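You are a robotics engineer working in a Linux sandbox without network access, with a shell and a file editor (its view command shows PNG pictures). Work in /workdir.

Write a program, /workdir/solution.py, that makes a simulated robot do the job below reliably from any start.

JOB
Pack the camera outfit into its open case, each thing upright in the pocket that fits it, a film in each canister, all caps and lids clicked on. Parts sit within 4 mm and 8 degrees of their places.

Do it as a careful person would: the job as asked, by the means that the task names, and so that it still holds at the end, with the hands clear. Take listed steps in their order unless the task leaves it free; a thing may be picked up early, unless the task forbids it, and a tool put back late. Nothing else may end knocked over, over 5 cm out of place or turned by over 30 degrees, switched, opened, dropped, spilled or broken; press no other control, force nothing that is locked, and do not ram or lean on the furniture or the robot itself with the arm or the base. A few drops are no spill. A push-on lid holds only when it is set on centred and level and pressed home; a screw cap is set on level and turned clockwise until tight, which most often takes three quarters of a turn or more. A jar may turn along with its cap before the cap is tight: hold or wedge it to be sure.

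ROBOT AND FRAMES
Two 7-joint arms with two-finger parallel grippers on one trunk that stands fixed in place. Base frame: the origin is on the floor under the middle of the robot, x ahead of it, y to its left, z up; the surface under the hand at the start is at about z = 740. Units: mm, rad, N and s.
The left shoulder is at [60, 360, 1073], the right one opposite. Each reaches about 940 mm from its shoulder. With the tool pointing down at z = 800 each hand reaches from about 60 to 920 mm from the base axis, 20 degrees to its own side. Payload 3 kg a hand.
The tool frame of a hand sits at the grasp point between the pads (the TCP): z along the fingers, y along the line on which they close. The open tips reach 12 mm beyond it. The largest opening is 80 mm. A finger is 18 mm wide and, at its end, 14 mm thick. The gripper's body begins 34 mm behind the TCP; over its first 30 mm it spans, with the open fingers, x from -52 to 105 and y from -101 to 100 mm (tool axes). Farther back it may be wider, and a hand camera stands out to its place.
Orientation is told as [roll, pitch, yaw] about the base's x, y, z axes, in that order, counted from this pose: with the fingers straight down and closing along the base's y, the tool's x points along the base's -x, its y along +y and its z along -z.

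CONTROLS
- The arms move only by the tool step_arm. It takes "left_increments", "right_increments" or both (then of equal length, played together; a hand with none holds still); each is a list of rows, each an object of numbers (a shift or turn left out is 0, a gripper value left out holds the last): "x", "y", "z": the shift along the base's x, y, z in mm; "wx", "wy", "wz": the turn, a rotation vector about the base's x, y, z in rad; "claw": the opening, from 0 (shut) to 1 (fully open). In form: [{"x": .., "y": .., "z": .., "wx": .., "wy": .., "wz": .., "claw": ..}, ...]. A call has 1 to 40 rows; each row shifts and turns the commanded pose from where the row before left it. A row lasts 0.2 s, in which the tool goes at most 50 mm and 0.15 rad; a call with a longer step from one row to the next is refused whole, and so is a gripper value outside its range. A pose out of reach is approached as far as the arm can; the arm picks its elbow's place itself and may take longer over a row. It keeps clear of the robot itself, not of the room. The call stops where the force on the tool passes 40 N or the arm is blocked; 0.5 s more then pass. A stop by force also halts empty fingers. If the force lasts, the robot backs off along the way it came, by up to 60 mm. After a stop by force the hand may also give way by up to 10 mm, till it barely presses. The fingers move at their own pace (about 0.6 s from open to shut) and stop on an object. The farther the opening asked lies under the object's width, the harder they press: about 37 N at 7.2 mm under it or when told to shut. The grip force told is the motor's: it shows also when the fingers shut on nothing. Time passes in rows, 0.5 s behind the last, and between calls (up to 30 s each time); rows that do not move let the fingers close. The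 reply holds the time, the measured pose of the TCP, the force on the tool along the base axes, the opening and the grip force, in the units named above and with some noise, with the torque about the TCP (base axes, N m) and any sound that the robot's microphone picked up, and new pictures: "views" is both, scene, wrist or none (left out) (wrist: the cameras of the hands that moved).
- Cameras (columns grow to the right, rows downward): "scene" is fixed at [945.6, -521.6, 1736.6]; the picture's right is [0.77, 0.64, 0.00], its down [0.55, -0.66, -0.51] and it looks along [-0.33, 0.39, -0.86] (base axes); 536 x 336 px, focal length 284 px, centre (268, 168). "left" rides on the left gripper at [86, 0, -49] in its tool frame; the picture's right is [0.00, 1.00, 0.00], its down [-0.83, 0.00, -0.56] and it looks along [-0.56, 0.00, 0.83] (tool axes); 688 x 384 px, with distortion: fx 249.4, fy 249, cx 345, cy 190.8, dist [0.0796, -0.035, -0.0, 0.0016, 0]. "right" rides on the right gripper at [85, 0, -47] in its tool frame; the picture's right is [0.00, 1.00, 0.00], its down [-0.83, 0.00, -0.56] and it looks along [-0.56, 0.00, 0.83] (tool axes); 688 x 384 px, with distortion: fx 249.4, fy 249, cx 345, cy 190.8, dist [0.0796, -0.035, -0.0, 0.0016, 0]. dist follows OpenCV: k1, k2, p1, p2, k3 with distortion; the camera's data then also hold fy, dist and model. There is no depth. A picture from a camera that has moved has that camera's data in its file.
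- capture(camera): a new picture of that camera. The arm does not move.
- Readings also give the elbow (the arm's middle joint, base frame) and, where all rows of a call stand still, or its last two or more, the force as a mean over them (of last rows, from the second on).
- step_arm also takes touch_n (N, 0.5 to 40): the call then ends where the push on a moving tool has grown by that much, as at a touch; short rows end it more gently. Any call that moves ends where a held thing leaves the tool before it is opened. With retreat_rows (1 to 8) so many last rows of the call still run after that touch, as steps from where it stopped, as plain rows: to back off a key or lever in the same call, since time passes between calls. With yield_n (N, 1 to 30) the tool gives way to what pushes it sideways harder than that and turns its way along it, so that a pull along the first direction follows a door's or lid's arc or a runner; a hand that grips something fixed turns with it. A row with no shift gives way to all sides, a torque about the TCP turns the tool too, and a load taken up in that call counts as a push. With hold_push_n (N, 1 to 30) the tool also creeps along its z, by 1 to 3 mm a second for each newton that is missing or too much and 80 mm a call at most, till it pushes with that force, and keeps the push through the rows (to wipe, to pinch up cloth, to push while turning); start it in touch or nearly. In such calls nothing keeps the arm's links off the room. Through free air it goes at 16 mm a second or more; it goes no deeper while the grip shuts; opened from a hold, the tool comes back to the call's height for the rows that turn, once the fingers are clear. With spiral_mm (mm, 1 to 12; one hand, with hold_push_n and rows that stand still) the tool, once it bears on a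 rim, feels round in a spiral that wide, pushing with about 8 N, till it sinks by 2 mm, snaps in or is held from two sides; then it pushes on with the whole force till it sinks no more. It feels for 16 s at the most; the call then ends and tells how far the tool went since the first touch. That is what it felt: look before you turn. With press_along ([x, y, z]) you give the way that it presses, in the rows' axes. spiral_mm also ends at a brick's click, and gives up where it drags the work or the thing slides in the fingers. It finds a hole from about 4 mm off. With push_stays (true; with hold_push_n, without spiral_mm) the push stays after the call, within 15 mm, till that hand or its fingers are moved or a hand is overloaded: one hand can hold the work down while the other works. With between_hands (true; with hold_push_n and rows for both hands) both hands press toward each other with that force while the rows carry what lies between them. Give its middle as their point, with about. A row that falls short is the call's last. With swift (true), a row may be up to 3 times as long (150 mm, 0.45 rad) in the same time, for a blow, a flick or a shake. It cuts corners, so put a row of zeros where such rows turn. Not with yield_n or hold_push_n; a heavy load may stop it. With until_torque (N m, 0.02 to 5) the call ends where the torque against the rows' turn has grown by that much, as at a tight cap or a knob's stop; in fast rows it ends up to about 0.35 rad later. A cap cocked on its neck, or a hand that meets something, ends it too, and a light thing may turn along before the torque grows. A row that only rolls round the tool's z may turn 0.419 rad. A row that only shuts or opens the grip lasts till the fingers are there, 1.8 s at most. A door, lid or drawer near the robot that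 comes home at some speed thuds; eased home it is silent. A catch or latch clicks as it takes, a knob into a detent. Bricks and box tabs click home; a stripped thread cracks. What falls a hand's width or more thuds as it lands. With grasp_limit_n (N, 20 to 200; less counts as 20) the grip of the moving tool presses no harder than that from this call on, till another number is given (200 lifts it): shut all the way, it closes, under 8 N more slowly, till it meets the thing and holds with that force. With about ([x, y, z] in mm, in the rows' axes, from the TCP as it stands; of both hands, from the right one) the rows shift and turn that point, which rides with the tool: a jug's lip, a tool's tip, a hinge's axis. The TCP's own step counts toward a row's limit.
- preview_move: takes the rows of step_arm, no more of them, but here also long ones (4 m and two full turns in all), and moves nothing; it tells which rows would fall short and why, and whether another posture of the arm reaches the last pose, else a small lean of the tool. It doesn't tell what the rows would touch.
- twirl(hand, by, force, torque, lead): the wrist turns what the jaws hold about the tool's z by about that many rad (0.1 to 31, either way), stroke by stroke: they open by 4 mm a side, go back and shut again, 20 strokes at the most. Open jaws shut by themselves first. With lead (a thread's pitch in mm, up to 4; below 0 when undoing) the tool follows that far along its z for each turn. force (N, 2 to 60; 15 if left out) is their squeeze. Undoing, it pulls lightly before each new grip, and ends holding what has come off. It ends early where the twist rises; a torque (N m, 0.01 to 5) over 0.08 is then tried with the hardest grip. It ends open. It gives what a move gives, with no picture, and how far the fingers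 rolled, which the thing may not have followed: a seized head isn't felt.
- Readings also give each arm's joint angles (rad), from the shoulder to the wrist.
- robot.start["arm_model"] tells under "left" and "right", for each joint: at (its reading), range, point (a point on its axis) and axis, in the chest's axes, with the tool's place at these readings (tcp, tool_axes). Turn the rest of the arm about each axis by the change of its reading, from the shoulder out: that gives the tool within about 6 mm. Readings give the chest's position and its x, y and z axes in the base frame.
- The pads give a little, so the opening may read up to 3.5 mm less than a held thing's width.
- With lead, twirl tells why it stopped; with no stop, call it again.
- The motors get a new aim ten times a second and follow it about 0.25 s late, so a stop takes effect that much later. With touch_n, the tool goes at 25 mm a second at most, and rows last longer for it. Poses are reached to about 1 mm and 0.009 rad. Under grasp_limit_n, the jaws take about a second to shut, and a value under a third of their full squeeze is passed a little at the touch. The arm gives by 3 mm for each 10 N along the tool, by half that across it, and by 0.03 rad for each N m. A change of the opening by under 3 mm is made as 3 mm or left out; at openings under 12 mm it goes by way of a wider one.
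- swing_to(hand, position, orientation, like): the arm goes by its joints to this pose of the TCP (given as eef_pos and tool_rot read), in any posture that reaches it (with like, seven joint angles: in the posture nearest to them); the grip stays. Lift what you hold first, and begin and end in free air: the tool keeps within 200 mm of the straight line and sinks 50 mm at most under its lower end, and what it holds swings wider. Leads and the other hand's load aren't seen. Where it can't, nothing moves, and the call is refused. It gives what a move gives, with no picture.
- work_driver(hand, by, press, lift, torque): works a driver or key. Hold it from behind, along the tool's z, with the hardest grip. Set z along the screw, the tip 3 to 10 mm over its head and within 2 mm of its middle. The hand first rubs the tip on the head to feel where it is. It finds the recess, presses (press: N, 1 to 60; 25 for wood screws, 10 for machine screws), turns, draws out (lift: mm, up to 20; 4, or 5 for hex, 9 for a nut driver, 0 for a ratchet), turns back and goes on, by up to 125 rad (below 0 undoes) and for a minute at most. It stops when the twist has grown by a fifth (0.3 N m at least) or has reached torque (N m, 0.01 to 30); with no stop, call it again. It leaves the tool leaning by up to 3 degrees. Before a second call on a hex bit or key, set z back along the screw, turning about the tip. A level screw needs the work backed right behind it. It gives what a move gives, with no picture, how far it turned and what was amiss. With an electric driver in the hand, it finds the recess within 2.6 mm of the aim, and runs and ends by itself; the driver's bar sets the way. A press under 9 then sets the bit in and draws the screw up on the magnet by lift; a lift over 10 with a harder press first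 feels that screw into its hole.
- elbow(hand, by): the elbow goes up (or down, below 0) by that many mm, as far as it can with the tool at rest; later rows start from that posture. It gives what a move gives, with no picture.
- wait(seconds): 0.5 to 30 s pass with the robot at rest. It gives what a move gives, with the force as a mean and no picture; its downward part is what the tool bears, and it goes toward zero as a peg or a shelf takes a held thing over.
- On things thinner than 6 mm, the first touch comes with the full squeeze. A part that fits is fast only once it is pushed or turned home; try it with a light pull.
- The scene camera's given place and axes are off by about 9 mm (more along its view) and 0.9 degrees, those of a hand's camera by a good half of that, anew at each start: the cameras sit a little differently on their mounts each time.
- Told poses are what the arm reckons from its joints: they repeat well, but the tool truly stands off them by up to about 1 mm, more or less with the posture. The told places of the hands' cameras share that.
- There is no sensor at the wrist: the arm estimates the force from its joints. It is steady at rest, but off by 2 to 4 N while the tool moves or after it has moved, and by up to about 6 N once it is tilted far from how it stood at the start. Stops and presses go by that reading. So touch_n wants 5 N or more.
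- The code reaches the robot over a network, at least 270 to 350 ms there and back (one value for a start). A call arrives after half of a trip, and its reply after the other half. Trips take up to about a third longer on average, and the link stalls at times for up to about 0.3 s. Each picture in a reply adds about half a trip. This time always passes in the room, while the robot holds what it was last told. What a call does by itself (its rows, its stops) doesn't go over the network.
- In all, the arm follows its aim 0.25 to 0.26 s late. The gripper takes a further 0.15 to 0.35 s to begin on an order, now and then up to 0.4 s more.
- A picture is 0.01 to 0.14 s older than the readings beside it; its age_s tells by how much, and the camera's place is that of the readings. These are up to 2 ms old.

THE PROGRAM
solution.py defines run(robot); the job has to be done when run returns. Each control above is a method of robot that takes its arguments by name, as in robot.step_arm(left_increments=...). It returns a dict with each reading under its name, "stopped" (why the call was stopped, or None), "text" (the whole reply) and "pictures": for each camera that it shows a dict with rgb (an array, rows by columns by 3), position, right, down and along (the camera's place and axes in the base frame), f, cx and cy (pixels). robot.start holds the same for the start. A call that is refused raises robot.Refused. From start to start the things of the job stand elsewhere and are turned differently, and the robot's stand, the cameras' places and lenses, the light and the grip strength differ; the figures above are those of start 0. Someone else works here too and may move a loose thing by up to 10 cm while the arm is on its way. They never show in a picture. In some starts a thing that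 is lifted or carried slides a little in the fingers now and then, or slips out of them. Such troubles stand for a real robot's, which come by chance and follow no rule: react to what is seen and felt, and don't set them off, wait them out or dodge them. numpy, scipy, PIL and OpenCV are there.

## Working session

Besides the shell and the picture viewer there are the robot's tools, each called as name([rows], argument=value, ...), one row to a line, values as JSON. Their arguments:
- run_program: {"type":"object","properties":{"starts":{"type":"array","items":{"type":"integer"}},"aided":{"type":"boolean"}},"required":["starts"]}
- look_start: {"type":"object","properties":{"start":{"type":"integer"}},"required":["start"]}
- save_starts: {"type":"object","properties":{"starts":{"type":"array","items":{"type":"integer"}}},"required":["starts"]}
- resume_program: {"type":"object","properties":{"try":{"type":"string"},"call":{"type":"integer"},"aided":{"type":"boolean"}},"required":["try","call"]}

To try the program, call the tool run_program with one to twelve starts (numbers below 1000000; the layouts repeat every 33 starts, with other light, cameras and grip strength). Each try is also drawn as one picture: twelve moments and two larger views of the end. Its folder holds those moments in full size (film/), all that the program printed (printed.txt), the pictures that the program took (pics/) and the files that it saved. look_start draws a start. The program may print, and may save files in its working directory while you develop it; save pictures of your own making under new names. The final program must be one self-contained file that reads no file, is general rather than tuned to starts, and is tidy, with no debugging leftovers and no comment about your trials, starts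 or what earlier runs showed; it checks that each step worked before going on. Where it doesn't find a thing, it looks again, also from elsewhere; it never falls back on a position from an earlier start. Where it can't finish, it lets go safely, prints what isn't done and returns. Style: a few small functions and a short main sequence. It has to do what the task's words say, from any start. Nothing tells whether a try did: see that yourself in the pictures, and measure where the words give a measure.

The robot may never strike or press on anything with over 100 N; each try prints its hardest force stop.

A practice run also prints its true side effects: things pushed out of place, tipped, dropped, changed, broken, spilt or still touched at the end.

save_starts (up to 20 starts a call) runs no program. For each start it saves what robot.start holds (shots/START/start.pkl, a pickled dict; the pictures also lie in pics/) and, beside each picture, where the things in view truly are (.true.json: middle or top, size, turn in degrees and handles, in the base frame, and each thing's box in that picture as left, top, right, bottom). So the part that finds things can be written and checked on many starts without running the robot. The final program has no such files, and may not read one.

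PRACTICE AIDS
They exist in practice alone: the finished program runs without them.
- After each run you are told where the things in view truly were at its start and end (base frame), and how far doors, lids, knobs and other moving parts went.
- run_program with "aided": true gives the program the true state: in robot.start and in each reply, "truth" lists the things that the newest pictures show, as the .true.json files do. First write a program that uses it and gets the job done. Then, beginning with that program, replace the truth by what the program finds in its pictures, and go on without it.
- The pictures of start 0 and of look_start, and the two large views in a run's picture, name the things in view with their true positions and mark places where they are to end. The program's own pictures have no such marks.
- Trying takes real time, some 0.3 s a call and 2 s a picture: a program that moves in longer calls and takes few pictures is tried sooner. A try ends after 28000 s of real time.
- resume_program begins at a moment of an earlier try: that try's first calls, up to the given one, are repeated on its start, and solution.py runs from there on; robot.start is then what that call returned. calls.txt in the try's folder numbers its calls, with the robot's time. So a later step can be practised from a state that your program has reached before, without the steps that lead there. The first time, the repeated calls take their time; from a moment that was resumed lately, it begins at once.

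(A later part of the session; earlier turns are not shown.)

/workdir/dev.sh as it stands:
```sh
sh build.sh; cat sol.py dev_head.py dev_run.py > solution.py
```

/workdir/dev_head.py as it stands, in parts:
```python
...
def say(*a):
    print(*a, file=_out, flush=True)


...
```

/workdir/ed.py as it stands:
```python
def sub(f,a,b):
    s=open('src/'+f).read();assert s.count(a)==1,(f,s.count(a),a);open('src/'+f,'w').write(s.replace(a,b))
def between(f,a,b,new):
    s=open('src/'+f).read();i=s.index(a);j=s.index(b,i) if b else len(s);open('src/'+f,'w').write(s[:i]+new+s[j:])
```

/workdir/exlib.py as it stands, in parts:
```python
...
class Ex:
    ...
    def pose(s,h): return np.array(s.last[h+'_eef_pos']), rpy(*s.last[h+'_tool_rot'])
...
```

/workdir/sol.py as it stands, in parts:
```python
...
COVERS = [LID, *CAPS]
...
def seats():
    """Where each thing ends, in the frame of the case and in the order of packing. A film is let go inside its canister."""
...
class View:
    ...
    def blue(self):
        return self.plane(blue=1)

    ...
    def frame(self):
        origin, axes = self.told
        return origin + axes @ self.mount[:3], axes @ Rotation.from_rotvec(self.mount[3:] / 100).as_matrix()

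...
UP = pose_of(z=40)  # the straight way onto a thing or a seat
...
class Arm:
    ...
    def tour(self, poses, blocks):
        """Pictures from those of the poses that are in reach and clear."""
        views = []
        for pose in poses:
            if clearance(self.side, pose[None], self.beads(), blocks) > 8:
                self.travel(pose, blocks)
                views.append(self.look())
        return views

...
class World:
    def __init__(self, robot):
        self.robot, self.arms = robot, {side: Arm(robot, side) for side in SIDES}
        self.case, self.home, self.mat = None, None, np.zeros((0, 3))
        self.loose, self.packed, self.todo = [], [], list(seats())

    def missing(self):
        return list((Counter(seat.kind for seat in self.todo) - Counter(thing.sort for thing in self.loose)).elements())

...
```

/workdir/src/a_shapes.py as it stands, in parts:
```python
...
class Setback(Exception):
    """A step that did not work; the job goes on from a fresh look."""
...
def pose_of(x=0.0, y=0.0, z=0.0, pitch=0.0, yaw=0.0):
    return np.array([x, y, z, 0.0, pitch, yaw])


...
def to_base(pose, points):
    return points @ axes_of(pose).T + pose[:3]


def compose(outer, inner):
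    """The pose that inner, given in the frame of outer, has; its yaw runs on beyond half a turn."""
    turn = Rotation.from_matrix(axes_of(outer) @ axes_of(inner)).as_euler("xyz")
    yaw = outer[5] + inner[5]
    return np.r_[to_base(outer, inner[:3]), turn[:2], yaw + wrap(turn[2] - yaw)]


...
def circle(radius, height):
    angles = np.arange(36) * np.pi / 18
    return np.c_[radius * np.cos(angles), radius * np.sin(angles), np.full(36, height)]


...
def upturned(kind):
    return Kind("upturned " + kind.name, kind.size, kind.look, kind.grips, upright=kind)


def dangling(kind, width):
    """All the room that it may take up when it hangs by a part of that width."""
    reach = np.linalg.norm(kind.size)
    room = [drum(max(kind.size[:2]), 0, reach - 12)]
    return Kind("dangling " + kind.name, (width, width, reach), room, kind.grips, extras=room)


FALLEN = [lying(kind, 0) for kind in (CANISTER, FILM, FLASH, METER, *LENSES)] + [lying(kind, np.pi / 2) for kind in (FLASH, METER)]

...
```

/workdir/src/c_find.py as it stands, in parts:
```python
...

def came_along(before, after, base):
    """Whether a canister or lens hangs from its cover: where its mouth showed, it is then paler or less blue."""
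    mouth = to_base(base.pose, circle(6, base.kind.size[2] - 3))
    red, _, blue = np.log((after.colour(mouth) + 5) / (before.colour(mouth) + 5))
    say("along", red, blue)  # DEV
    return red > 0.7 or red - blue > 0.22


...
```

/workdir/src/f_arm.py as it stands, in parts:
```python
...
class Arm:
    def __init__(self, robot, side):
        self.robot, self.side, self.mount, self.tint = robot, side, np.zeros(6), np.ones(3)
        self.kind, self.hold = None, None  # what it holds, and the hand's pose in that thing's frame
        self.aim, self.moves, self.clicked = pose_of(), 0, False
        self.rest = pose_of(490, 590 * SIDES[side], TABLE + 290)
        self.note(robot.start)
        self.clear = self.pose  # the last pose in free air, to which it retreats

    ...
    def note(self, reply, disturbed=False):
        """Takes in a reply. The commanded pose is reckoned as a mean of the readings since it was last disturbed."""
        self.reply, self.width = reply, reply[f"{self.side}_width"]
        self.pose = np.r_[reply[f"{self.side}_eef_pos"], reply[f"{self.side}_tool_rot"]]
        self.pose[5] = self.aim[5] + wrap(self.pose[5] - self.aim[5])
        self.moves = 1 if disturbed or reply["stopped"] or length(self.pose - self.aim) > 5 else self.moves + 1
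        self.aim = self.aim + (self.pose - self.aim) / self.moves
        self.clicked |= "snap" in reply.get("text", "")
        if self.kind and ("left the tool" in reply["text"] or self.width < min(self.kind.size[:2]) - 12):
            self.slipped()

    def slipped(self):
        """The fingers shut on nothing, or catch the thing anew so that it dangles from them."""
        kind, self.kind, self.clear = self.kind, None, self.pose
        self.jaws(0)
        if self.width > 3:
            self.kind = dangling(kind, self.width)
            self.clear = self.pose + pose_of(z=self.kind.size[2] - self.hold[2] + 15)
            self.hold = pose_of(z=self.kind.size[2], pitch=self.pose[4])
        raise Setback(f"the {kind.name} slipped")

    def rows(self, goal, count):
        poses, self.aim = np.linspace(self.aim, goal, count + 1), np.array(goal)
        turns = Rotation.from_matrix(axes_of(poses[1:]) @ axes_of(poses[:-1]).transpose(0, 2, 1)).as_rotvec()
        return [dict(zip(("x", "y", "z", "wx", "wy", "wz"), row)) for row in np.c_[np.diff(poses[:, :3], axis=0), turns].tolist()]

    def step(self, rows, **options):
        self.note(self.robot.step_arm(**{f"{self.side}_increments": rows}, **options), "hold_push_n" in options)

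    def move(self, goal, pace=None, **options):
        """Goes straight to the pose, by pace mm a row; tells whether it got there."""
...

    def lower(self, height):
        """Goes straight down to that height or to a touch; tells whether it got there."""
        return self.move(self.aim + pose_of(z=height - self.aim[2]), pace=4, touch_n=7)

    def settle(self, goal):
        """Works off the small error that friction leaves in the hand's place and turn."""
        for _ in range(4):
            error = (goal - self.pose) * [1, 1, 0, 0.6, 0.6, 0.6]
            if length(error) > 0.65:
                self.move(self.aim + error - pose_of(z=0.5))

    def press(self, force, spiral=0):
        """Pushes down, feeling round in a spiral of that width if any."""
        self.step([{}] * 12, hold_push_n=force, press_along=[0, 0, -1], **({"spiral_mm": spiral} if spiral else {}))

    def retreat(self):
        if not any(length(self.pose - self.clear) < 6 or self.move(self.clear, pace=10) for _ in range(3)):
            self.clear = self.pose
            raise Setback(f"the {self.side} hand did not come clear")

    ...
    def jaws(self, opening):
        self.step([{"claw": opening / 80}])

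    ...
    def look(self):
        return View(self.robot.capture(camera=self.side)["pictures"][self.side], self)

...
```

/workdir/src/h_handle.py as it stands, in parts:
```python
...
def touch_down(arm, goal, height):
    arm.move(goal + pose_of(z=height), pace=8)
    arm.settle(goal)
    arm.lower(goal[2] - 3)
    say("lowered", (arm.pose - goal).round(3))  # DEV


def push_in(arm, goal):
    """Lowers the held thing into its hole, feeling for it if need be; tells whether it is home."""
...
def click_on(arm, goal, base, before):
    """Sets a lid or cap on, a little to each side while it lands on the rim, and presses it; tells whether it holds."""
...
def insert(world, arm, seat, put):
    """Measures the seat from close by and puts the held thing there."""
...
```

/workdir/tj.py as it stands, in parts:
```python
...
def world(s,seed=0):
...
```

```bash
cd /workdir && cat src/h_handle.py src/i_job.py
```

```text
# ---------------------------------------------------------------- picking up and setting down


def sight(world, arm):
    return arm.look().mask(placed(CASE_BULK, world.case))


def check_hold(world, arm):
    """Measures how the held thing sits in the fingers."""
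    view, pose = sight(world, arm), compose(arm.pose, inverse(arm.hold))
    held, share = measure([view], Thing(arm.kind, pose), [5, 3, 2])
    say("held", (compose(inverse(held.pose), arm.pose) - arm.hold).round(3), round(share, 2))  # DEV
    for slip in (0, 12, 24):
        lower, better = measure([view], Thing(arm.kind, pose - pose_of(z=slip)), [5, 3, 2], (0, 1, 2))
        if lower.pose[2] < pose[2] - 5 and better > max(share + 0.1, 0.5):
            arm.hold[:3] = compose(inverse(lower.pose), arm.pose)[:3]
            raise Setback(f"the {arm.kind.name} slid in the fingers")
    if share > 0.35:
        arm.hold[:2] = compose(inverse(held.pose), arm.pose)[:2]


def pick_up(world, thing, grip, take):
    """Measures the thing from just above, grips it and lifts it."""
    arm = world.use(grip.side)
    arm.spread(take.opening, world.blocks())
    arm.travel(compose(take.pose, grip.hold) + UP, world.blocks())
    mark("hover", thing)  # DEV
    seen, share = remeasure(sight(world, arm), thing)
    say("seen", (seen.pose - thing.pose).round(3), round(share, 2))  # DEV
    world.loose.remove(thing)
    if share < FOUND or length(seen.pose - thing.pose) > 14:
        world.loose += [] if share < FOUND else [seen]
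        raise Setback(f"the {thing.kind.name} is not where it was")
    goal = compose(take.pose + seen.pose - thing.pose, grip.hold)
    arm.reach(goal + UP)
    if not arm.lower(goal[2]) and arm.pose[2] > goal[2] + 2.5:
        raise Setback(f"the hand met something on its way to the {thing.kind.name}")
    arm.jaws(0)
    if not min(thing.kind.size[:2]) - 4 < arm.width < grip.width + 2:
        raise Setback(f"the fingers missed the {thing.kind.name}")
    arm.kind, arm.hold = thing.kind, grip.hold + pose_of(z=arm.pose[2] - goal[2])
    arm.retreat()
    mark("lifted", thing)  # DEV
    check_hold(world, arm)
    return arm


def let_go(arm, opening):
    arm.kind = None
    arm.jaws(opening)
    arm.retreat()


def come_clear(world):
    """Takes both hands back into free air, whatever the step before has left them in."""
    for arm in world.arms.values():
        if not arm.kind and length(arm.pose - arm.clear) > 6:
            arm.jaws(min(arm.width + 9, 80))
        arm.retreat()


def set_down(world, arm, put):
    """Stands the held thing on the mat, by touch, and measures where it stands."""
    thing, goal = Thing(arm.kind, put.pose), compose(put.pose, arm.hold)
    world.use(arm.side).travel(goal + UP, world.blocks())
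    arm.lower(TABLE)
    let_go(arm, put.opening)
    mark("set", thing)  # DEV
    seen, share = remeasure(sight(world, arm), thing)
    say("stands", (seen.pose - thing.pose).round(3), round(share, 2))  # DEV
    if share < FOUND:
        raise Setback(f"the {thing.kind.name} does not stand where it was put")
    world.loose.append(seen)


def seat_views(world, arm, entry):
    """Pictures of the case from beside the seat and from right above it."""
    views = arm.tour(arm.nearby(entry, (45, 25, 10), arm.beads(), world.blocks()), world.blocks())
    arm.travel(entry, world.blocks())
    return views + [arm.look()]


def find_base(world, views, hidden):
    """The canister or lens that was packed last, as it truly stands."""
    base = next(seat for seat in world.packed[::-1] if seat.kind is CANISTER or seat.kind in LENSES)
    others = placed(blocks_of(seat for seat in world.packed if any(seat.pose[:2] != base.pose[:2])), world.case)
    views = [view.mask(others + placed(hidden, view.tool)) for view in views]
    pose, agree, visible = fit_edges(compose(world.case, base.pose), [0, 1], top_outlines(views, base.kind), [6, 4, 2], doubt=3.0)
    say("base", (pose - compose(world.case, base.pose)).round(2), agree, visible)  # DEV
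    if agree < 0.4 * visible:
        raise Setback(f"the packed {base.kind.name} is not where it was")
    return Thing(base.kind, pose)


def is_home(arm, goal):
    return arm.pose[2] < goal[2] + 3.3


def touch_down(arm, goal, height):
    arm.move(goal + pose_of(z=height), pace=8)
    arm.settle(goal)
    arm.lower(goal[2] - 3)
    say("lowered", (arm.pose - goal).round(3))  # DEV


def push_in(arm, goal):
    """Lowers the held thing into its hole, feeling for it if need be; tells whether it is home."""
    touch_down(arm, goal, 37)
    for spiral in (5, 0):
        if not is_home(arm, goal):
            arm.press(10, spiral)
    return is_home(arm, goal)


def click_on(arm, goal, base, before):
    """Sets a lid or cap on, a little to each side while it lands on the rim, and presses it; tells whether it holds."""
    arm.clicked = False
    for x, y in ((0, 0), (-1.2, 0), (1.2, 0), (0, -1), (0, 1), (-2.2, 0), (2.2, 0), (0, 0)):
        if not (arm.clicked or is_home(arm, goal)):
            touch_down(arm, compose(goal, pose_of(x, y)), 14)
    for spiral in (0, 3):
        if not arm.clicked:
            arm.press(30, spiral)
    if arm.clicked:
        return True
    on_its_top = arm.pose[2] > goal[2] + 1.5
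    arm.retreat()
    if came_along(before, arm.look(), base) and push_in(arm, goal):
        arm.press(30)
        return True
    if on_its_top:
        arm.kind = upturned(arm.kind)
    return False


def insert(world, arm, seat, put):
    """Measures the seat from close by and puts the held thing there."""
    place = compose(inverse(world.case), put.pose)
    mark("seat", seat)  # DEV
    views = seat_views(world, arm, compose(put.pose, arm.hold) + UP)
    if seat.kind in (FILM, *COVERS):
        base = find_base(world, views, arm.held)
        goal = compose(np.r_[base.pose[:2], put.pose[2:]], arm.hold)
    else:
        track_case(world, views, arm.held)
        goal = compose(compose(world.case, place), arm.hold)
    arm.clear = goal + UP
    if not (click_on(arm, goal, base, views[-1]) if seat.kind in COVERS else push_in(arm, goal)):
        raise Setback(f"the {seat.kind.name} did not go home")
    say("seated", True, (arm.pose - goal).round(3))  # DEV
    let_go(arm, put.opening)
    mark("after", seat); arm.look()  # DEV
    world.todo.remove(seat)
    world.packed.append(seat)


# ---------------------------------------------------------------- making room

WALL = pose_of(0, 173.6, 56)  # where the left hand pinches the case's wall, with the jaws WALL_OPENING apart on the way there
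WALL_OPENING = 20
LIGHTEN = pose_of(z=4)  # takes some of the case's weight
HIDDEN = 4.0


def gap_between(thing, blocks):
    balls = np.vstack([beads(block, 8) for block in thing.blocks()])
    return (distance(balls[:, :3], blocks) - balls[:, 3]).min()


def free_spots(world, thing, grip, wanted, reserved):
    """Yields, the nearest first, stances that leave the thing in the open, where a wanted grip can take it up again."""
    blocks, spots = world.blocks(thing), world.mat[np.linalg.norm(world.mat - thing.pose[:3], axis=1).argsort()]
    others = placed(CASE_BULK, world.case) + blocks_of(t for t in world.loose if t is not thing) + list(reserved)
    spans = {side: np.hypot(spots[:, 0] - 60, spots[:, 1] - 360 * s) for side, s in SIDES.items()}
    spots = spots[(spans[grip.side] < 760 + 120 * abs(grip.hold[4])) & (np.min([spans[g.side] for g in wanted], 0) < 750)
                  & (spots[:, 0] > 330) & (distance(spots + [0, 0, 10], others) > min(thing.kind.size[:2]) / 2 + 42)]
    for spot, turn in itertools.product(spots[:120], [0] if is_round(thing.kind) else [0, 0.6, -0.6, 1.2, -1.2, 2, -2, 3]):
        aside = Thing(thing.kind, pose_of(*spot, yaw=thing.pose[5] + turn))
        if gap_between(aside, others) > 40 and (put := stance(grip, aside, blocks, (16,))) and put.gap == ROOMY:
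            nudged = [Thing(aside.kind, aside.pose + pose_of(yaw=yaw)) for yaw in (-0.12, 0.12)]
            if any(all((take := stance(g, t, blocks, (16,))) and take.gap == ROOMY for t in nudged) for g in wanted):
                yield put


def move_aside(world, thing, wanted=(), reserved=(), patience=2):
    """Stands the thing on a free spot, and before it the neighbours that keep the hand from it."""
    wanted = wanted or list(grips(thing.kind, [0]))
    for grip, take in sorted(takes(thing, world.blocks(thing)), key=lambda way: -merit(*way))[:5]:
        for put in itertools.islice(free_spots(world, thing, grip, wanted, reserved), 5):
            if can_carry(thing, grip, take, put, world.blocks(thing)):
                say("ASIDE", thing.kind.name, thing.pose[:2].round(), put.pose[:2].round(), grip.side, grip.hold[4], round(take.gap, 1))  # DEV
                return set_down(world, pick_up(world, thing, grip, take), put)
    crowds = [in_the_way(world, [(grip.side, compose(take.pose, grip.hold) + UP * [[0], [0.5], [1]], take.opening)], [], thing)
              for grip, take in takes(thing, world.fixed())]
    if not patience or not any(crowds):
        raise Setback(f"found no way to move the {thing.kind.name}")
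    for other in min(filter(None, crowds), key=len):
        if other in world.loose:
            move_aside(world, other, (), [*reserved, *placed([drum(200, 0, 100)], thing.pose)], patience - 1)
    return move_aside(world, thing, wanted, reserved, patience - 1)


def in_the_way(world, hands, blocks, but=None):
    """The loose things that would be too near these blocks or the hands, each given as (side, poses, opening)."""
    def hit(thing):
        return (gap_between(thing, blocks) < min(12, gap_between(thing, placed(CASE_BULK, world.case)) - 0.5)
                or any(clearance(side, poses, hand_beads(side, opening), thing.blocks()).min() < 4 for side, poses, opening in hands))
    return [thing for thing in world.loose if thing is not but and hit(thing)]


def wall_hold(side, case):
    return compose(case, WALL * [1, SIDES[side], 1, 1, 1, 1])


def trouble(thing, blocks):
    """How awkward the blocks make it to take the thing: 0 for not at all, up to 2, and HIDDEN where there is no way."""
    return next((1.2 * abs(grip.hold[4]) + (ROOMY - take.gap) / 4 for grip, take in takes(thing, blocks)), HIDDEN)


def sweep(world, legs):
    """What sliding the case along the legs takes: the hands' poses and the room that the case sweeps."""
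    shifts = np.vstack([np.linspace(0, legs[0], 5), np.linspace(legs[0], sum(legs), 5)])
    hands = [(side, wall_hold(side, world.case) + np.vstack([shifts, UP, sum(legs) + UP]), WALL_OPENING) for side in SIDES]
    room = [block for shift in shifts for block in placed(CASE_BULK, world.case + shift)]
    return hands, room


def plan_slide(world, stuck):
    """The legs of the slide that frees most of these things with least clearing."""
    options = []
    for x, y in itertools.product((-60, -100, -140, -180), (0, 70, -70, 140, -140, 210, -210)):
        legs = [pose_of(x), pose_of(y=y)]
        hands, room = sweep(world, legs)
        crowd = in_the_way(world, hands, room)
        if all(posture(side, poses)[0].all() for side, poses, _ in hands) and not set(crowd) & set(stuck):
            troubles = [trouble(thing, world.fixed(sum(legs))) for thing in stuck]
            if min(troubles) < HIDDEN:
                options.append((sum(troubles) + 0.7 * len(crowd) + (abs(y) - x / 2) / 250, legs))
    if not options:
        raise Setback("found no way to the things behind the lid")
    return min(options, key=lambda option: option[0])[1]


def slide(world, legs):
    """Pinches both side walls of the case and slides it along the legs."""
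    arms = list(world.arms.values())
    for arm in sorted(arms, key=lambda arm: -arm.reply["time_s"]):
        arm.unwind(world.blocks())
        arm.spread(WALL_OPENING, world.blocks())
        arm.travel(wall_hold(arm.side, world.case) + UP, world.blocks())
    mark("slide", None)  # DEV
    track_case(world, [arm.look() for arm in arms])
    for arm in arms:
        arm.reach(wall_hold(arm.side, world.case) + UP)
        if not arm.lower(arm.clear[2] - UP[2]):
            raise Setback("the fingers met something beside the case's wall")
        arm.jaws(0)
    for leg in [LIGHTEN, *(leg for leg in legs if length(leg) > 6), -LIGHTEN]:
        count = int(length(leg) / 4) + 1
        for _ in range(calls := count // 40 + 1):
            before = arms[0].pose
            reply = world.robot.step_arm(**{f"{arm.side}_increments": arm.rows(arm.aim + leg / calls, count // calls) for arm in arms})
            moved = pose_of(*(np.subtract(reply["left_eef_pos"], before[:3]))[:2])
            world.case = world.case + moved
            for arm in arms:
                arm.note(reply)
                arm.clear = arm.clear + moved
            if reply["stopped"]:
                raise Setback("the case did not slide")
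    for arm in arms:
        let_go(arm, WALL_OPENING)
    track_case(world, [arm.look() for arm in arms])


def make_room(world):
    """Slides the case off any things behind its lid, stands them in the open and slides it back; tells whether it had to."""
    x, y = (world.home - world.case)[:2]
    away = np.hypot(x, y) > 25
    stuck = [thing for thing in world.loose if trouble(thing, world.fixed(pose_of(x, y))) == HIDDEN]
    if not (away or stuck):
        return False
    legs = [pose_of(y=y), pose_of(x)] if away else plan_slide(world, stuck)
    say("SLIDE", [t.kind.name for t in stuck], sum(legs)[:2])  # DEV
    hands, room = sweep(world, legs)
    freed = sorted((thing for thing in stuck if trouble(thing, world.fixed()) < HIDDEN), key=lambda thing: thing.pose[0])
    for thing in freed + in_the_way(world, hands, room):
        if thing in world.loose:
            move_aside(world, thing, (), room + placed([box((-130, 260), (-210, 210), (0, 100))], world.home))
    slide(world, legs)
    return True


# ---------------------------------------------------------------- standing up what has fallen


def meet(giver, taker):
    """The hands meet in front of the robot, and the empty one takes the fallen thing by its top."""
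    fallen, kind, s = giver.kind, giver.kind.upright, SIDES[giver.side]
    grip = [grip for grip in grips(kind, [0]) if grip.width == fallen.size[1]][-1]
    if fallen in FALLEN:
        top, given, taken = [1, 0, 0], [0, -1, -2 * s], [0, -1, 2 * s]  # turns in eighths
    else:
        top, given, taken = [0, 0, -1], [-2 * s, 1, 0], [2 * s, -1, 0]
    taker.jaws(grip.width + 16)
    giver.reach(compose(np.r_[500, 0, TABLE + 250, np.multiply(given, np.pi / 4)], giver.hold))
    held = Thing(fallen, compose(giver.pose, inverse(giver.hold)))
    spot = np.multiply(top, grip.hold[2] - kind.size[2] / 2) + [0, 0, fallen.size[2] / 2]
    goal = np.r_[to_base(held.pose, spot), np.multiply(taken, np.pi / 4)]
    taker.reach(compose(goal, 2 * UP))
    mark("meet", held); say("pale", fallen in FALLEN and [paleness(arm.look().mask([]), held) for arm in (giver, taker)])  # DEV
    if fallen in FALLEN and sum(paleness(arm.look().mask([]), held) for arm in (giver, taker)) < -0.25:
        giver.hold = compose(pose_of(yaw=np.pi), giver.hold)
        raise Setback(f"the {fallen.name} lay the other way round")
    if not taker.move(goal, pace=5, touch_n=10):
        raise Setback(f"the {taker.side} hand met something on its way to the {fallen.name}")
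    taker.jaws(0)
    if not grip.width - 11 < taker.width < grip.width + 2:
        raise Setback(f"the {taker.side} hand missed the {fallen.name}")
    taker.kind, taker.hold, giver.clear = kind, grip.hold.copy(), compose(giver.pose, 2 * UP)
    let_go(giver, grip.width + 16)


def hand_over(world, giver):
    """The meeting of the hands, begun and ended at their places of rest."""
    taker = next(arm for arm in world.arms.values() if arm is not giver)
    for arm in (giver, taker):
        arm.unwind(world.blocks(), 0)
    try:
        meet(giver, taker)
    finally:
        come_clear(world)
        for arm in (taker, giver):
            arm.reach(arm.rest)
            arm.unwind(world.blocks())


def stand_up(world, thing):
    """Picks the thing up with its top away from the hand's camera, and hands it over."""
    wanted = [grip for grip in grips(thing.kind, (0, -0.15, -0.3)) if grip.hold[5] == 0]
    ways = [(grip, take) for grip in wanted if (take := stance(grip, thing, world.blocks(), (16, 9)))]
    if ways:
        say("RIGHT", thing.kind.name, thing.pose.round(2))  # DEV
        hand_over(world, pick_up(world, thing, *max(ways, key=lambda way: merit(*way))))
    else:
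        move_aside(world, thing, wanted)


# ---------------------------------------------------------------- the job


def fill(world, seat):
    """Packs a thing into the seat or, where no one grip serves at both ends, stands it where one does."""
    goal = Thing(seat.kind, compose(world.case, seat.pose))
    puts = [(grip, put) for grip in grips(seat.kind, UPRIGHT) if (put := stance(grip, goal, world.blocks()))]
    things = [thing for thing in world.loose if thing.kind is seat.kind]
    if not (puts and things):
        raise Setback(f"found no {'way to seat the ' * bool(things)}{seat.kind.name}")
    ways = [(thing, grip, take, put) for thing in things for grip, put in puts if (take := stance(grip, thing, world.blocks(), (16, 9)))]
    for thing, grip, take, put in sorted(ways, key=lambda way: -merit(*way[1:])):
        if can_carry(thing, grip, take, put, world.blocks(thing)):
            say("PACK", thing.kind.name, thing.pose[:2].round(), grip.side, grip.hold[2:].round(2), round(take.gap, 1), round(put.gap, 1))  # DEV
            return insert(world, pick_up(world, thing, grip, take), seat, put)
    best = max(merit(grip, put) for grip, put in puts)
    thing = max(things, key=lambda thing: max((merit(*way) for way in takes(thing, world.blocks(thing))), default=-99))
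    return move_aside(world, thing, [grip for grip, put in puts if merit(grip, put) > best - 1.5])


def free_hands(world):
    """Brings both hands clear and empty."""
    come_clear(world)
    for arm in world.arms.values():
        if arm.kind:
            thing, grip = Thing(arm.kind, compose(arm.pose, inverse(arm.hold))), Grip(arm.side, arm.hold, arm.width)
            spots = free_spots(world, thing, grip, list(grips(arm.kind, [0])), [])
            if not (put := next(spots, None)):
                raise Setback(f"found no spot for the {arm.kind.name}")
            set_down(world, arm, put)


def work(world):
    """Does what is due next; tells whether all is done."""
    free_hands(world)
    if world.home is None:
        find_case(world)
        take_stock(world, [view for side in SIDES for view in calibrate(world, side) + survey(world, side)], FOUND)
        world.home = world.case
    search(world)
    fallen = [thing for thing in world.loose if thing.kind.upright]
    if make_room(world):
        return False
    if fallen:
        stand_up(world, fallen[0])
    elif world.todo:
        fill(world, world.todo[0])
    return not world.todo and length(world.case - world.home) < 25


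def withdraw(world):
    free_hands(world)
    for arm in world.arms.values():
        arm.park(world.blocks())
    return True


def persist(step, world, rounds, patience):
    """Repeats the step till it is done, or has failed that often with nothing packed in between."""
    setbacks = Counter()
    for _ in range(rounds):
        try:
            if step(world):
                return
        except (Setback, world.robot.Refused) as setback:
            print("setback:", setback)
            say("SETBACK", setback)  # DEV
            setbacks[len(world.todo)] += 1
            if setbacks[len(world.todo)] >= patience:
                return


def run(robot):
    world = World(robot)
    persist(work, world, 80, 8)
    persist(withdraw, world, 4, 4)
    print("not packed: " + ", ".join(seat.kind.name for seat in world.todo) if world.todo else "all packed")
```

```bash
cd /workdir && cat dev_head.py dev_run.py dev_y.py ed.py tc7.py tr.py ov.py tn.py; ls runs | tail -30
```

```text
# ================================================================ practice wrapper
import pickle, time, traceback, resource
LOG = []
_out = open("trace.txt", "w")
_log = open("log.pkl", "wb")


def say(*a):
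    print(*a, file=_out, flush=True)


def keep(d):
    d = dict(d, pictures={k: dict(p, rgb=cv2.imencode(".jpg", p["rgb"], [cv2.IMWRITE_JPEG_QUALITY, 96, cv2.IMWRITE_JPEG_SAMPLING_FACTOR, cv2.IMWRITE_JPEG_SAMPLING_FACTOR_444])[1]) for k, p in d["pictures"].items()})
    pickle.dump(d, _log); _log.flush(); LOG.append(0)


class Spy:
    def __init__(self, robot):
        self.r, self.start, self.Refused, self.last, self.n = robot, robot.start, robot.Refused, robot.start, 0
        keep(dict(robot.start, tag="start", hand="left"))
        self.tag, self.extra = "", {}

    def __getattr__(self, name):
        def call(**k):
            if self.n > 1300: raise SystemError('too many calls')
            d = getattr(self.r, name)(**k); self.n += 1
            if name == "capture":
                if WORLD and WORLD[0].case is not None and not self.tag: mark("look", None)
                keep({**self.last, **d, "tag": self.tag, "hand": k["camera"], "n": self.n, "extra": self.extra}); say(self.n, "capture", k["camera"], "log", len(LOG) - 1, self.tag)
                if not self.tag.startswith(("seat", "slide")): self.tag = ""
            elif "time_s" in d:
                self.last = d
                for h in ("left", "right"):
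                    if h + "_increments" in k or k.get("hand") == h:
                        rows = k.get(h + "_increments", [{}]); opt = {a: b for a, b in k.items() if "incre" not in a}
                        if name == "swing_to": opt = "SWING"
                        extra = [l for l in d["text"].split("\n") if not l.startswith(("time_s", "left", "right", "chest", "stopped"))]
                        say(self.n, d["time_s"], h[0], len(rows), opt or "", "claw" if "claw" in rows[0] else "", d[h + "_eef_pos"], d[h + "_tool_rot"], "F", d[h + "_wrist_force"], "w", d[h + "_width"], "q", np.round(d[h + "_joint angles"], 2).tolist(), "elb", np.round(d[h + "_elbow"]).tolist(), (d["stopped"] or "")[:110], extra or "")
            return d
        return call


_run = run


def mark(tag, thing):
    SPY.tag = tag + ":" + (thing.kind.name if thing else "")
    w = WORLD[0]
    SPY.extra = dict(case=w.case.copy(), thing=thing and (thing.kind.name, thing.pose.copy()), mounts={s: a.mount.copy() for s, a in w.arms.items()}, tints={s: a.tint.copy() for s, a in w.arms.items()},
                     holds={s: (a.kind.name, a.hold.copy()) for s, a in w.arms.items() if a.kind}, packed=len(w.packed),
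                     loose=[(t.kind.name, t.pose.copy()) for t in w.loose])


WORLD = []
_init = World.__init__


def _new(self, robot):
    _init(self, robot); WORLD.append(self)


World.__init__ = _new


def run(robot):
    global SPY
    np.set_printoptions(suppress=True, linewidth=200)
    SPY = Spy(robot); t = time.time()
    try:
        _run(SPY)
    except Exception:
        say(traceback.format_exc()); print(traceback.format_exc()[-400:])
    say("real", time.time() - t, "cpu", time.process_time(), "MB", resource.getrusage(0).ru_maxrss // 1000)



# ---- practice harness: a deaf ear and a poor re-grip
RNG = [None]
_click, _note, _pick = click_on, Arm.note, pick_up
DEAF = [False]


def note2(self, reply, disturbed=False):
    try: _note(self, reply, disturbed)
    finally:
        if DEAF[0]: self.clicked = False


Arm.note = note2


def rng(arm):
    if RNG[0] is None: RNG[0] = np.random.default_rng(int(abs(arm.pose[:2].sum()) * 10))
    return RNG[0].random()


def click_on(arm, goal, base, before):
    DEAF[0] = rng(arm) < 0.2
    if DEAF[0]: say("DEAF", arm.kind.name)
    try: return _click(arm, goal, base, before)
    finally: DEAF[0] = False


ONCE = set()


def pick_up(world, thing, grip, take):
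    arm = _pick(world, thing, grip, take)
    if thing.kind in (CAMERA, LENSES[2], FLASH, CANISTER) and thing.kind not in ONCE and grip.hold[4] == 0:
        ONCE.add(thing.kind)
        if rng(arm) < (0.5 if thing.kind is CAMERA else 0.15):
            knob = thing.kind is CAMERA and rng(arm) < 0.6
            tips = (70 if knob else 78) if thing.kind is CAMERA else thing.kind.size[2] - 6
            say("REGRIP", thing.kind.name, knob)
            arm.move(arm.aim - UP); arm.kind = None; arm.jaws(arm.width + 8)
            arm.move(arm.aim + pose_of(z=TABLE + tips + 12 - arm.aim[2]))
            if knob: arm.move(compose(compose(arm.aim, inverse(arm.hold)), arm.hold * [0, 0, 1, 1, 1, 1] + pose_of(48)))
            arm.kind = thing.kind; arm.slipped()
    return arm
def sub(f,a,b):
    s=open('src/'+f).read();assert s.count(a)==1,(f,s.count(a),a);open('src/'+f,'w').write(s.replace(a,b))
def between(f,a,b,new):
    s=open('src/'+f).read();i=s.index(a);j=s.index(b,i) if b else len(s);open('src/'+f,'w').write(s[:i]+new+s[j:])
import sys,glob,re
for f in sorted(sum([glob.glob('runs/%s*/trace.txt'%a) for a in sys.argv[1:]],[])):
    out='';what='';on=False
    for l in open(f):
        m=re.match(r'\d+ capture \w+ log \d+ (\w+):(.*)',l)
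        if m: what=m[2] if m[1]=='seat' else ''
        if not('lid' in what or 'cap' in what): continue
        if l.startswith('base'): out+='  '+what[0].upper()+':';on=True
        if not on: continue
        if l.startswith('lowered'): out+='%.0f,'%float(l[9:-2].split()[2])
        if 'hold_push' in l: out+='S' if 'spiral' in l else 'P'
        if l.startswith('pressed'): out+='P%.0f'%float(l.split()[1])
        if 'snap' in l: out+='!'
        if l.startswith(('along','seated','SETBACK')): on=False
    print(f[5:-10].replace('start',''),out)
import re,sys
f=sys.argv[1];L=open('runs/%s/trace.txt'%f).read().split('\n')
def show(l,n=210):
    l=re.sub(r' elb \[[^\]]*\]','',l)
    if 'q' not in sys.argv: l=re.sub(r' q \[[^\]]*\]','',l)
    l=l.replace("{'touch_n': 7}",'T').replace(", 'press_along': [0, 0, -1]",'').replace('the force on the tool changed by as much as was asked','touch').replace('; the commanded pose','')
    print(l[:n+(200 if 'spiral' in l else 0)])
mode=sys.argv[2]
if mode=='s':   # lines before setbacks
    k=int(sys.argv[3]);m=int(sys.argv[4]) if len(sys.argv)>4 and sys.argv[4].isdigit() else 3
    for i in [i for i,l in enumerate(L) if l.startswith('SETBACK')][:m]:
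        for l in L[max(i-k,0):i+1]: show(l)
        print()
elif mode=='g':
    for l in L:
        if re.search(sys.argv[3],l): show(l)
else:
    a,b=int(sys.argv[2]),int(sys.argv[3]);on=False
    for l in L:
        m=re.match(r'(\d+) ',l)
        if m: on=a<=int(m[1])<=b
        if on: show(l)
from tv import *
KINDS={k.name:k for k in [CAMERA,METER,FLASH,CANISTER,FILM,LID,*LENSES,*CAPS,*FALLEN,*map(upturned,[LID,*CAPS])]}
NAMES={'camera':'film camera','canister':'film canister','film':'film roll'}
def view(d,m,V):
    for h in m: m[h][:]=d['extra']['mounts'][h]
    return V(d,d['hand'])
def true_of(d,name,near=None):
    name=name.replace('fallen ','').replace('upturned ','')
    T=[t for t in d.get('truth',[]) if t['name']==NAMES.get(name,name)]
    if not T: return None
    t=min(T,key=lambda t:np.linalg.norm(np.array(t['centre'])-d[d['hand']+'_eef_pos']))
    p=pose_of(*t['centre'][:2],t['centre'][2]-t['size'][2]/2,yaw=np.radians(t['yaw']))
    if name=='camera': p[:3]=to_base(p,np.array([0,6.,0]))
    return p,t.get('tilt')
def draw(d,v,things,scale=1,gain=1.3,pockets=None):
    im=np.clip(d['pictures'][d['hand']]['rgb']*float(gain),0,255).astype(np.uint8);im=cv2.resize(im,None,fx=scale,fy=scale,interpolation=cv2.INTER_CUBIC)
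    for t,c in things:
        for q in v.project(to_base(t.pose,silhouette(v,t.kind,t.pose)[0])): cv2.circle(im,tuple(((q+.5)*scale).astype(int)),1,c,-1)
    if pockets is not None:
        for p in POCKETS:
            for q in v.project(to_base(pockets,along(pocket_rim(*p),4.)[0])): cv2.circle(im,tuple(((q+.5)*scale).astype(int)),1,(0,255,255),-1)
    return im
if __name__=='__main__':
    out=[];lab=[]
    for a in sys.argv[1:]:
        f,ids=a.split(':');L,m,V=load('runs/%s/log.pkl'%f)
        for i in map(int,ids.split(',')):
            d=L[i];v=view(d,m,V);e=d['extra'];th=[]
            if d['hand'] in e['holds']: n,h=e['holds'][d['hand']];th=[(Thing(KINDS[n],compose(v.tool,inverse(h))),(255,0,0))]
            elif e['thing'] and e['thing'][1][2]>700: n=e['thing'][0];th=[(Thing(KINDS[n],e['thing'][1]),(255,0,0))]
            if th: print(f,i,d['tag'],'believed',th[0][0].pose,'true',true_of(d,n))
            out.append(draw(d,v,th,pockets=e['case']));lab.append('%s %d %s'%(f[4:],i,d['tag']))
    sheet(out,'view/a.png',3 if len(out)>4 else 2,1.0 if len(out)<=4 else .85,lab)
# near misses of a batch
import sys,glob,re,numpy as np,collections
rows=collections.defaultdict(list)
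for f in sorted(sum([glob.glob('runs/%s*/trace.txt'%a) for a in sys.argv[1:]],[])):
    name=f[5:-10].replace('start','');what='';n=0
    for l in open(f):
        m=re.match(r'(\d+) capture \w+ log (\d+) \w+:(.*)',l)
        if m: n=m[2];what=m[3]
        t='%s:%s %s'%(name,n,what)
        m=re.match(r'(seen|held|stands) \[(.*)\] ([\d.]+)',l)
        if m: rows[m[1]+' share'].append((float(m[3]),t));v=np.array(m[2].split(),float);rows[m[1]+' shift'].append((-round(np.hypot(*v[:2]),1),t))
        m=re.match(r'(track|base) \[(.*)\] (\d+) (\d+)',l)
        if m: rows[m[1]+' share'].append((round(int(m[3])/max(int(m[4]),1),2),t));rows[m[1]+' visible'].append((int(m[4]),t));v=np.array(m[2].split(),float);rows[m[1]+' shift'].append((-round(np.hypot(*v[:2]),1),t))
        if 'spiral_mm' in l: rows['spiral'].append((0,t))
        m=re.match(r'seated (\w+) \[(.*)\]',l)
        if m and 'cap' not in what and 'lid' not in what: rows['seated z'].append((-round(float(m[2].split()[2]),1),t))
        if 'thud' in l: rows['thud'].append((0,t))
        if 'SWING' in l: rows['swing'].append((0,t))
for k,v in rows.items(): print(k,len(v),'; '.join('%s %s'%(abs(a),b) for a,b in sorted(v)[:10 if k in('spiral','seen share') else 5]))
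021_start24
021_start25
021_start26
021_start27
021_start28
021_start29
021_start30
021_start31
021_start71
021_start80
022_start100
022_start101
022_start103
022_start106
022_start107
022_start108
022_start114
022_start115
022_start131
022_start30
023_start106
023_start108
023_start135
023_start138
023_start142
023_start143
023_start144
023_start145
023_start149
023_start150
```

View /workdir/start0/pics/000_scene.png

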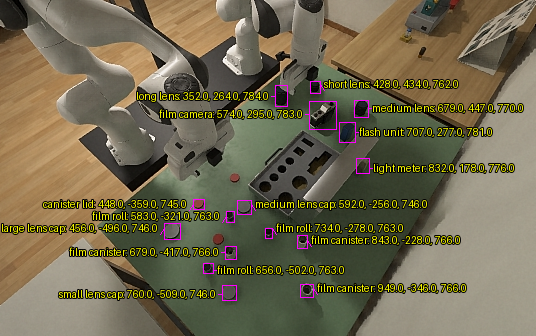

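```bash
cd /workdir && python3 tc7.py 021 022 023
```

```text
021_24   C:5,P!  C:1,P!  C:1,P!  S:2,P!  M:8,P!  L:8,P!
021_25   C:1,P!  C:1,P!  C:6,P!  S:6,P!  M:7,P!  L:1,P!
021_26   C:7,PS!  C:5,P!  C:7,PS!  S:1,P!  M:0,P!  L:0,P!
021_27   C:5,P!  C:5,P!  C:2,P!  S:0,P!  M:6,P!  L:1,P!
021_28   C:5,P!  C:5,P!  C:4,P!  S:1,P!  M:7,P!  L:7,P!
021_29   C:1,P!  C:1,P!  C:1,P!  S:1,P!  M:1,P!  L:1,P!
021_30   C:2,PS!  C:3,P!  C:1,P!  S:1,P!  M:7,P!  L:!5,
021_31   C:3,P!  C:6,PS!  C:2,P!  S:1,P!  M:1,P!  L:1,P!
021_71   C:6,P!  C:8,PS!  C:9,P!  S:1,P!  M:6,P!  L:1,P!
021_80   C:3,PS!  C:1,P!  C:5,P!  S:7,P!  M:1,P!  L:2,P!
022_100   C:4,P!  C:5,P!  C:3,P!  S:7,P!  M:7,P!  L:0,P!
022_101   C:1,P!  C:1,P!  C:6,P!  S:1,P!  M:1,P!  L:1,P!
022_103   C:6,P!  C:5,P!  C:5,PS!  S:!5,  M:!6,  L:1,P!
022_106   C:2,P!  C:6,PS  C:6,PS!  C:6,PS!  S:7,PS!  M:2,P!  L:5,PS  L:  L:  L:  L:  L:  L:  L:
022_107   C:2,P!  C:6,PS  C:6,P!  C:6,PS!  S:2,P!  M:2,P!  L:7,P!
022_108 
022_114   C:6,PS!  C:6,PS!  C:5,P!  S:1,P!  M:2,P!  L:1,P!
022_115   C:6,PS!  C:6,PS  C:6,PS  C:4,P!  C:6,P!  S:2,P!  M:2,P!  L:7,P!
022_131   C:2,P!  C:6,P!  C:5,P!  S:2,P!  M:2,P!  L:2,P!
022_30   C:6,P!  C:!0,  C:7,P!  S:1,P!  M:1,P!  L:1,P!
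023_106   C:1,P!  C:6,5,6,5,5,5,5,5,P!  C:6,7,6,6,6,7,5,5,P!S  S:1,P!  M:1,P!  L:2,P!
023_108   C:5,6,5,6,5,6,5,5,P!S  C:1,P!  C:5,5,5,5,5,5,5,5,PS  C:5,5,7,7,7,7,7,7,P!  S:1,P!  M:1,P!  L:1,P!S  L:  L:  L:  L:  L:  L:
023_135   C:6,2,P!S  C:6,6,6,6,6,6,6,6,PS!  C:1,P!  S:1,P!  M:1,P!S  L:1,P!S
023_138   C:1,P!  C:5,6,3,P!  C:1,P!S
023_142   C:2,P!  C:6,5,5,5,6,5,5,5,P!S  C:6,6,6,6,6,5,6,5,P!  S:1,P!  M:8,2,P!  L:8,7,5,2,P!
023_143   C:1,P!  C:1,P!  C:5,5,5,5,5,5,5,5,PS!  S:1,P!S  M:1,P!  L:1,P!
023_144   C:1,P!  C:1,P!
023_145   C:6,5,6,6,6,6,6,6,P!  C:1,P!  C:1,P!  S:1,P!S  M:1,P!  L:1,P!
023_149   C:2,P!  C:6,2,P!  C:1,P!  S:1,P!S  M:1,P!  L:2,P!S
023_150   C:7,3,P!S  C:7,6,6,9,7,7,6,6,PS  C:7,2,P!S  C:6,7,7,2,P!  S:9,3,9,6,7,6,7,7,PS!  M:8,14,8,8,8,9,8,13,P!  L:3,P!S
```

```bash
cd /workdir && cp -r src src_v3 && cat > /tmp/e1.py <<'EOF'
import sys; sys.path.insert(0,'/workdir')
from ed import *
between('a_shapes.py','def dangling(','FALLEN = ','')
sub('f_arm.py','''        self.kind, self.hold = None, None  # what it holds, and the hand's pose in that thing's frame
''','''        self.kind, self.hold, self.span = None, None, 0.0  # what it holds, the hand's pose in that thing's frame, the grip's width
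''')
sub('f_arm.py','self.width < min(self.kind.size[:2]) - 12):','self.width < self.span / 2):')
between('f_arm.py','    def slipped(','    def rows(','''    def take(self, kind, hold):
        self.kind, self.hold, self.span = kind, hold.copy(), self.width

    def slipped(self):
        """The fingers shut on nothing, or catch the thing anew; it may then dangle from them by its whole diagonal."""
        kind, self.kind, self.clear = self.kind, None, self.pose
        self.jaws(0)
        if self.width > 3:
            diagonal = np.linalg.norm(kind.size)
            self.clear = self.pose + pose_of(z=diagonal - self.hold[2] + 15)
            self.take(kind, pose_of(z=diagonal, pitch=self.pose[4], yaw=self.hold[5]))
        raise Setback(f"the {kind.name} slipped")

''')
between('f_arm.py','    def lower(','    def settle(','''    def lower(self, height, force=7, pace=4):
        """Goes straight down to that height or till it pushes with that force; tells whether it got there."""
        return self.move(self.aim + pose_of(z=height - self.aim[2]), pace, touch_n=force)

''')
between('f_arm.py','    def press(','    def retreat(','''    def feel(self, spiral):
        """Pushes down lightly, feeling round in a spiral of that width if any."""
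        self.step([{}] * 12, hold_push_n=10, press_along=[0, 0, -1], **({"spiral_mm": spiral} if spiral else {}))

    def press(self, height):
        """Presses slowly and firmly on what comes to rest at that height; the arm gives by some 9 mm."""
        self.lower(height - 11, force=28, pace=1.5)
        say("pressed", round(self.pose[2] - height, 1))  # DEV

''')
sub('h_handle.py','''    arm.kind, arm.hold = thing.kind, grip.hold + pose_of(z=arm.pose[2] - goal[2])
''','''    arm.take(thing.kind, grip.hold + pose_of(z=arm.pose[2] - goal[2]))
''')
sub('h_handle.py','arm.press(10, spiral)','arm.feel(spiral)')
between('h_handle.py','def click_on(','def insert(','''def click_on(arm, goal, base, before):
    """Presses a lid or cap on and, where no click is heard, tries it with a short pull; tells whether it holds."""
    arm.clicked = False
    touch_down(arm, goal, 14)
    arm.press(goal[2])
    if not arm.clicked:
        arm.feel(3)
        arm.press(goal[2])
    if arm.clicked:
        return True
    seated = arm.pose
    arm.move(seated + pose_of(z=26), pace=6)
    if came_along(before, arm.look(), base) and push_in(arm, np.r_[seated[:2], goal[2:]], 26):
        return True
    if seated[2] > goal[2] + 1.5:
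        arm.kind = upturned(arm.kind)
    return False


''')
sub('h_handle.py','''def push_in(arm, goal):
    """Lowers the held thing into its hole, feeling for it if need be; tells whether it is home."""
    touch_down(arm, goal, 37)''','''def push_in(arm, goal, height=37):
    """Lowers the held thing into its hole, feeling for it if need be; tells whether it is home."""
    touch_down(arm, goal, height)''')
sub('i_job.py','''    taker.kind, taker.hold, giver.clear = kind, grip.hold.copy(), compose(giver.pose, 2 * UP)
''','''    taker.take(kind, grip.hold)
    giver.clear = compose(giver.pose, 2 * UP)
''')
between('c_find.py','def came_along(','    red, _, blue','''def came_along(before, after, base):
    """Whether a canister or lens hangs from its cover: where its mouth showed, it is then paler or less blue."""
    mouth = to_base(base.pose, circle(base.kind.size[0] / 2 - 10.5, base.kind.size[2] - 3))
    mouth = mouth[np.linalg.norm(mouth - after.frame()[0], axis=1).argsort()[:7]]
''')
EOF
python3 /tmp/e1.py; python3 tr.py 022_start115 g 'hold_push|lowered|along|SETB|base' | cut -c1-330 | head -50
```

```text
lowered [ 0.405 -0.528  0.572  0.    -0.002 -0.005]
base [0.14 0.09 0.   0.   0.   0.  ] 85 85
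lowered [-0.179  0.553 -0.828  0.002 -0.002 -0.001]
base [ 0.48 -0.05  0.    0.    0.    0.  ] 109 109
lowered [-0.248  0.264  6.072 -0.003 -0.002 -0.   ]
339 672.4 r 12 {'hold_push_n': 30}  [605.4, 4.5, 817.3] [-0.001, -0.01, 0.998] F [-8.9, -2.8, 29.5] w 37.4  
340 674.9 r 12 {'hold_push_n': 30, 'spiral_mm': 3}  [603.5, 3.8, 814.4] [0.002, -0.024, 1.012] F [-0.8, 1.0, -0.1] w 37.4 stopped in row 9 (right hand): it sank and bears again, or is held from two sides is now t ['the right tool went since the first touch: [-1.8, -1.2, -3.0]', 'heard: snap']
lowered [ 0.502  0.046  0.672  0.005 -0.001  0.002]
base [0.32 0.16 0.   0.   0.   0.  ] 86 90
lowered [ 0.021  0.012 -3.328 -0.002 -0.002 -0.003]
base [-1.19 -0.81  0.    0.    0.    0.  ] 108 115
lowered [ 0.063  0.948  5.972 -0.005 -0.005 -0.007]
405 774.8 r 12 {'hold_push_n': 30}  [605.9, 55.2, 814.0] [-0.014, -0.021, 1.192] F [-4.5, -0.2, 29.5] w 37.4  
406 791.8 r 12 {'hold_push_n': 30, 'spiral_mm': 3}  [605.8, 53.9, 811.7] [0.021, 0.005, 1.218] F [-0.8, 0.2, 4.4] w 37.4  ['the right tool went since the first touch: [-0.3, -1.5, -2.2]']
SETBACK the canister lid did not go home
base [0.68 1.17 0.   0.   0.   0.  ] 65 70
lowered [ 0.521 -0.768  5.972 -0.002  0.002 -0.004]
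431 837.4 l 12 {'hold_push_n': 30}  [607.2, 52.2, 816.7] [0.007, -0.016, -1.0] F [-4.6, 0.2, 29.9] w 37.8  
432 854.4 l 12 {'hold_push_n': 30, 'spiral_mm': 3}  [606.7, 52.5, 816.2] [0.028, 0.0, -1.034] F [1.5, 0.2, 15.5] w 37.8  ['the left tool went since the first touch: [-0.5, 0.3, -0.4]']
SETBACK the canister lid did not go home
base [0.56 1.16 0.   0.   0.   0.  ] 66 69
lowered [ 0.383  0.002  4.172 -0.004 -0.002 -0.001]
455 891.8 l 12 {'hold_push_n': 30}  [606.7, 52.1, 810.9] [0.0, -0.007, -1.0] F [-7.2, 2.1, 30.0] w 37.8  ['heard: snap']
lowered [ 0.823  0.002  0.472 -0.003 -0.005  0.002]
base [0.52 0.31 0.   0.   0.   0.  ] 84 88
lowered [ 0.455 -0.014 -2.928  0.     0.    -0.   ]
base [ 0.17 -1.4   0.    0.    0.    0.  ] 95 105
lowered [ 0.185  0.297  6.072 -0.005 -0.001  0.002]
524 1006.5 r 12 {'hold_push_n': 30}  [606.1, 105.5, 814.4] [-0.007, 0.133, 1.195] F [-5.5, -6.1, 29.9] w 37.4  ['heard: snap']
lowered [ 0.627 -0.283  0.872 -0.002  0.002  0.001]
base [-0.57 -0.58  0.    0.    0.    0.  ] 54 65
lowered [-0.028  0.493  1.672 -0.003 -0.003  0.001]
570 1088.3 r 12 {'hold_push_n': 30}  [604.6, -50.3, 802.1] [-0.003, -0.005, 0.997] F [-9.6, -4.8, 29.7] w 43.8  ['heard: snap']
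lowered [ 0.775 -0.136  0.772 -0.001 -0.004 -0.002]
base [ 0.79 -1.38  0.    0.    0.    0.  ] 66 94
lowered [ 0.022 -0.27   1.572  0.     0.     0.003]
613 1168.0 r 12 {'hold_push_n': 30}  [696.4, -41.2, 817.9] [-0.002, -0.009, 0.606] F [-11.9, -4.8, 29.9] w 50.8  ['heard: snap']
lowered [ 0.736 -0.034  0.572  0.002  0.002 -0.007]
base [ 0.99 -1.03  0.    0.    0.    0.  ] 47 62
lowered [0.166 0.176 7.472 0.002 0.    0.005]
662 1258.4 r 12 {'hold_push_n': 30}  [697.8, 48.7, 846.1] [0.0, -0.009, 0.798] F [-10.5, -7.3, 29.8] w 56.7  ['heard: snap']
lowered [ 0.252 -0.906  0.472  0.004  0.     0.006]
lowered [ 0.411 -0.515  0.472  0.    -0.003  0.004]
lowered [ 0.738 -1.068  0.472 -0.005  0.001 -0.001]
```

```bash
cd /workdir && cat > /tmp/e2.py <<'EOF'
import sys; sys.path.insert(0,'/workdir')
from ed import *
between('h_handle.py','    seated = arm.pose\n','def insert(','''    seated = np.r_[arm.pose[:2], goal[2:]]
    arm.move(arm.pose + pose_of(z=26), pace=6)
    if not (came_along(before, arm.look(), base) and push_in(arm, seated, 26)):
        return False
    arm.press(goal[2])
    return True


''')
sub('h_handle.py','''push_in(arm, goal)):
        raise''','''push_in(arm, goal)):
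        if seat.kind in COVERS and seat.kind in world.strayed:  # it may have landed on its top
            arm.kind = upturned(seat.kind)
        raise''')
sub('g_world.py','''        self.loose, self.packed, self.todo = [], [], list(seats())
''','''        self.loose, self.packed, self.todo = [], [], list(seats())
        self.strayed = set()  # the kinds that have had to be searched for
''')
sub('g_world.py','''    views = []
    for side, least''','''    views = []
    world.strayed.update(world.missing())
    for side, least''')
EOF
python3 /tmp/e2.py; sed -i 's/arm.kind = thing.kind; arm.slipped()/arm.kind = thing.kind; arm.slipped()/' dev_y.py; sh dev.sh; cat dev_y.py >> solution.py; python3 -c "import ast;ast.parse(open('solution.py').read())"; python3 -m pyflakes sol.py 2>&1 | grep -v "'say'\|'mark'" | head; rm -f trace.txt log.pkl
```

```text
python3.13: No module named pyflakes
```

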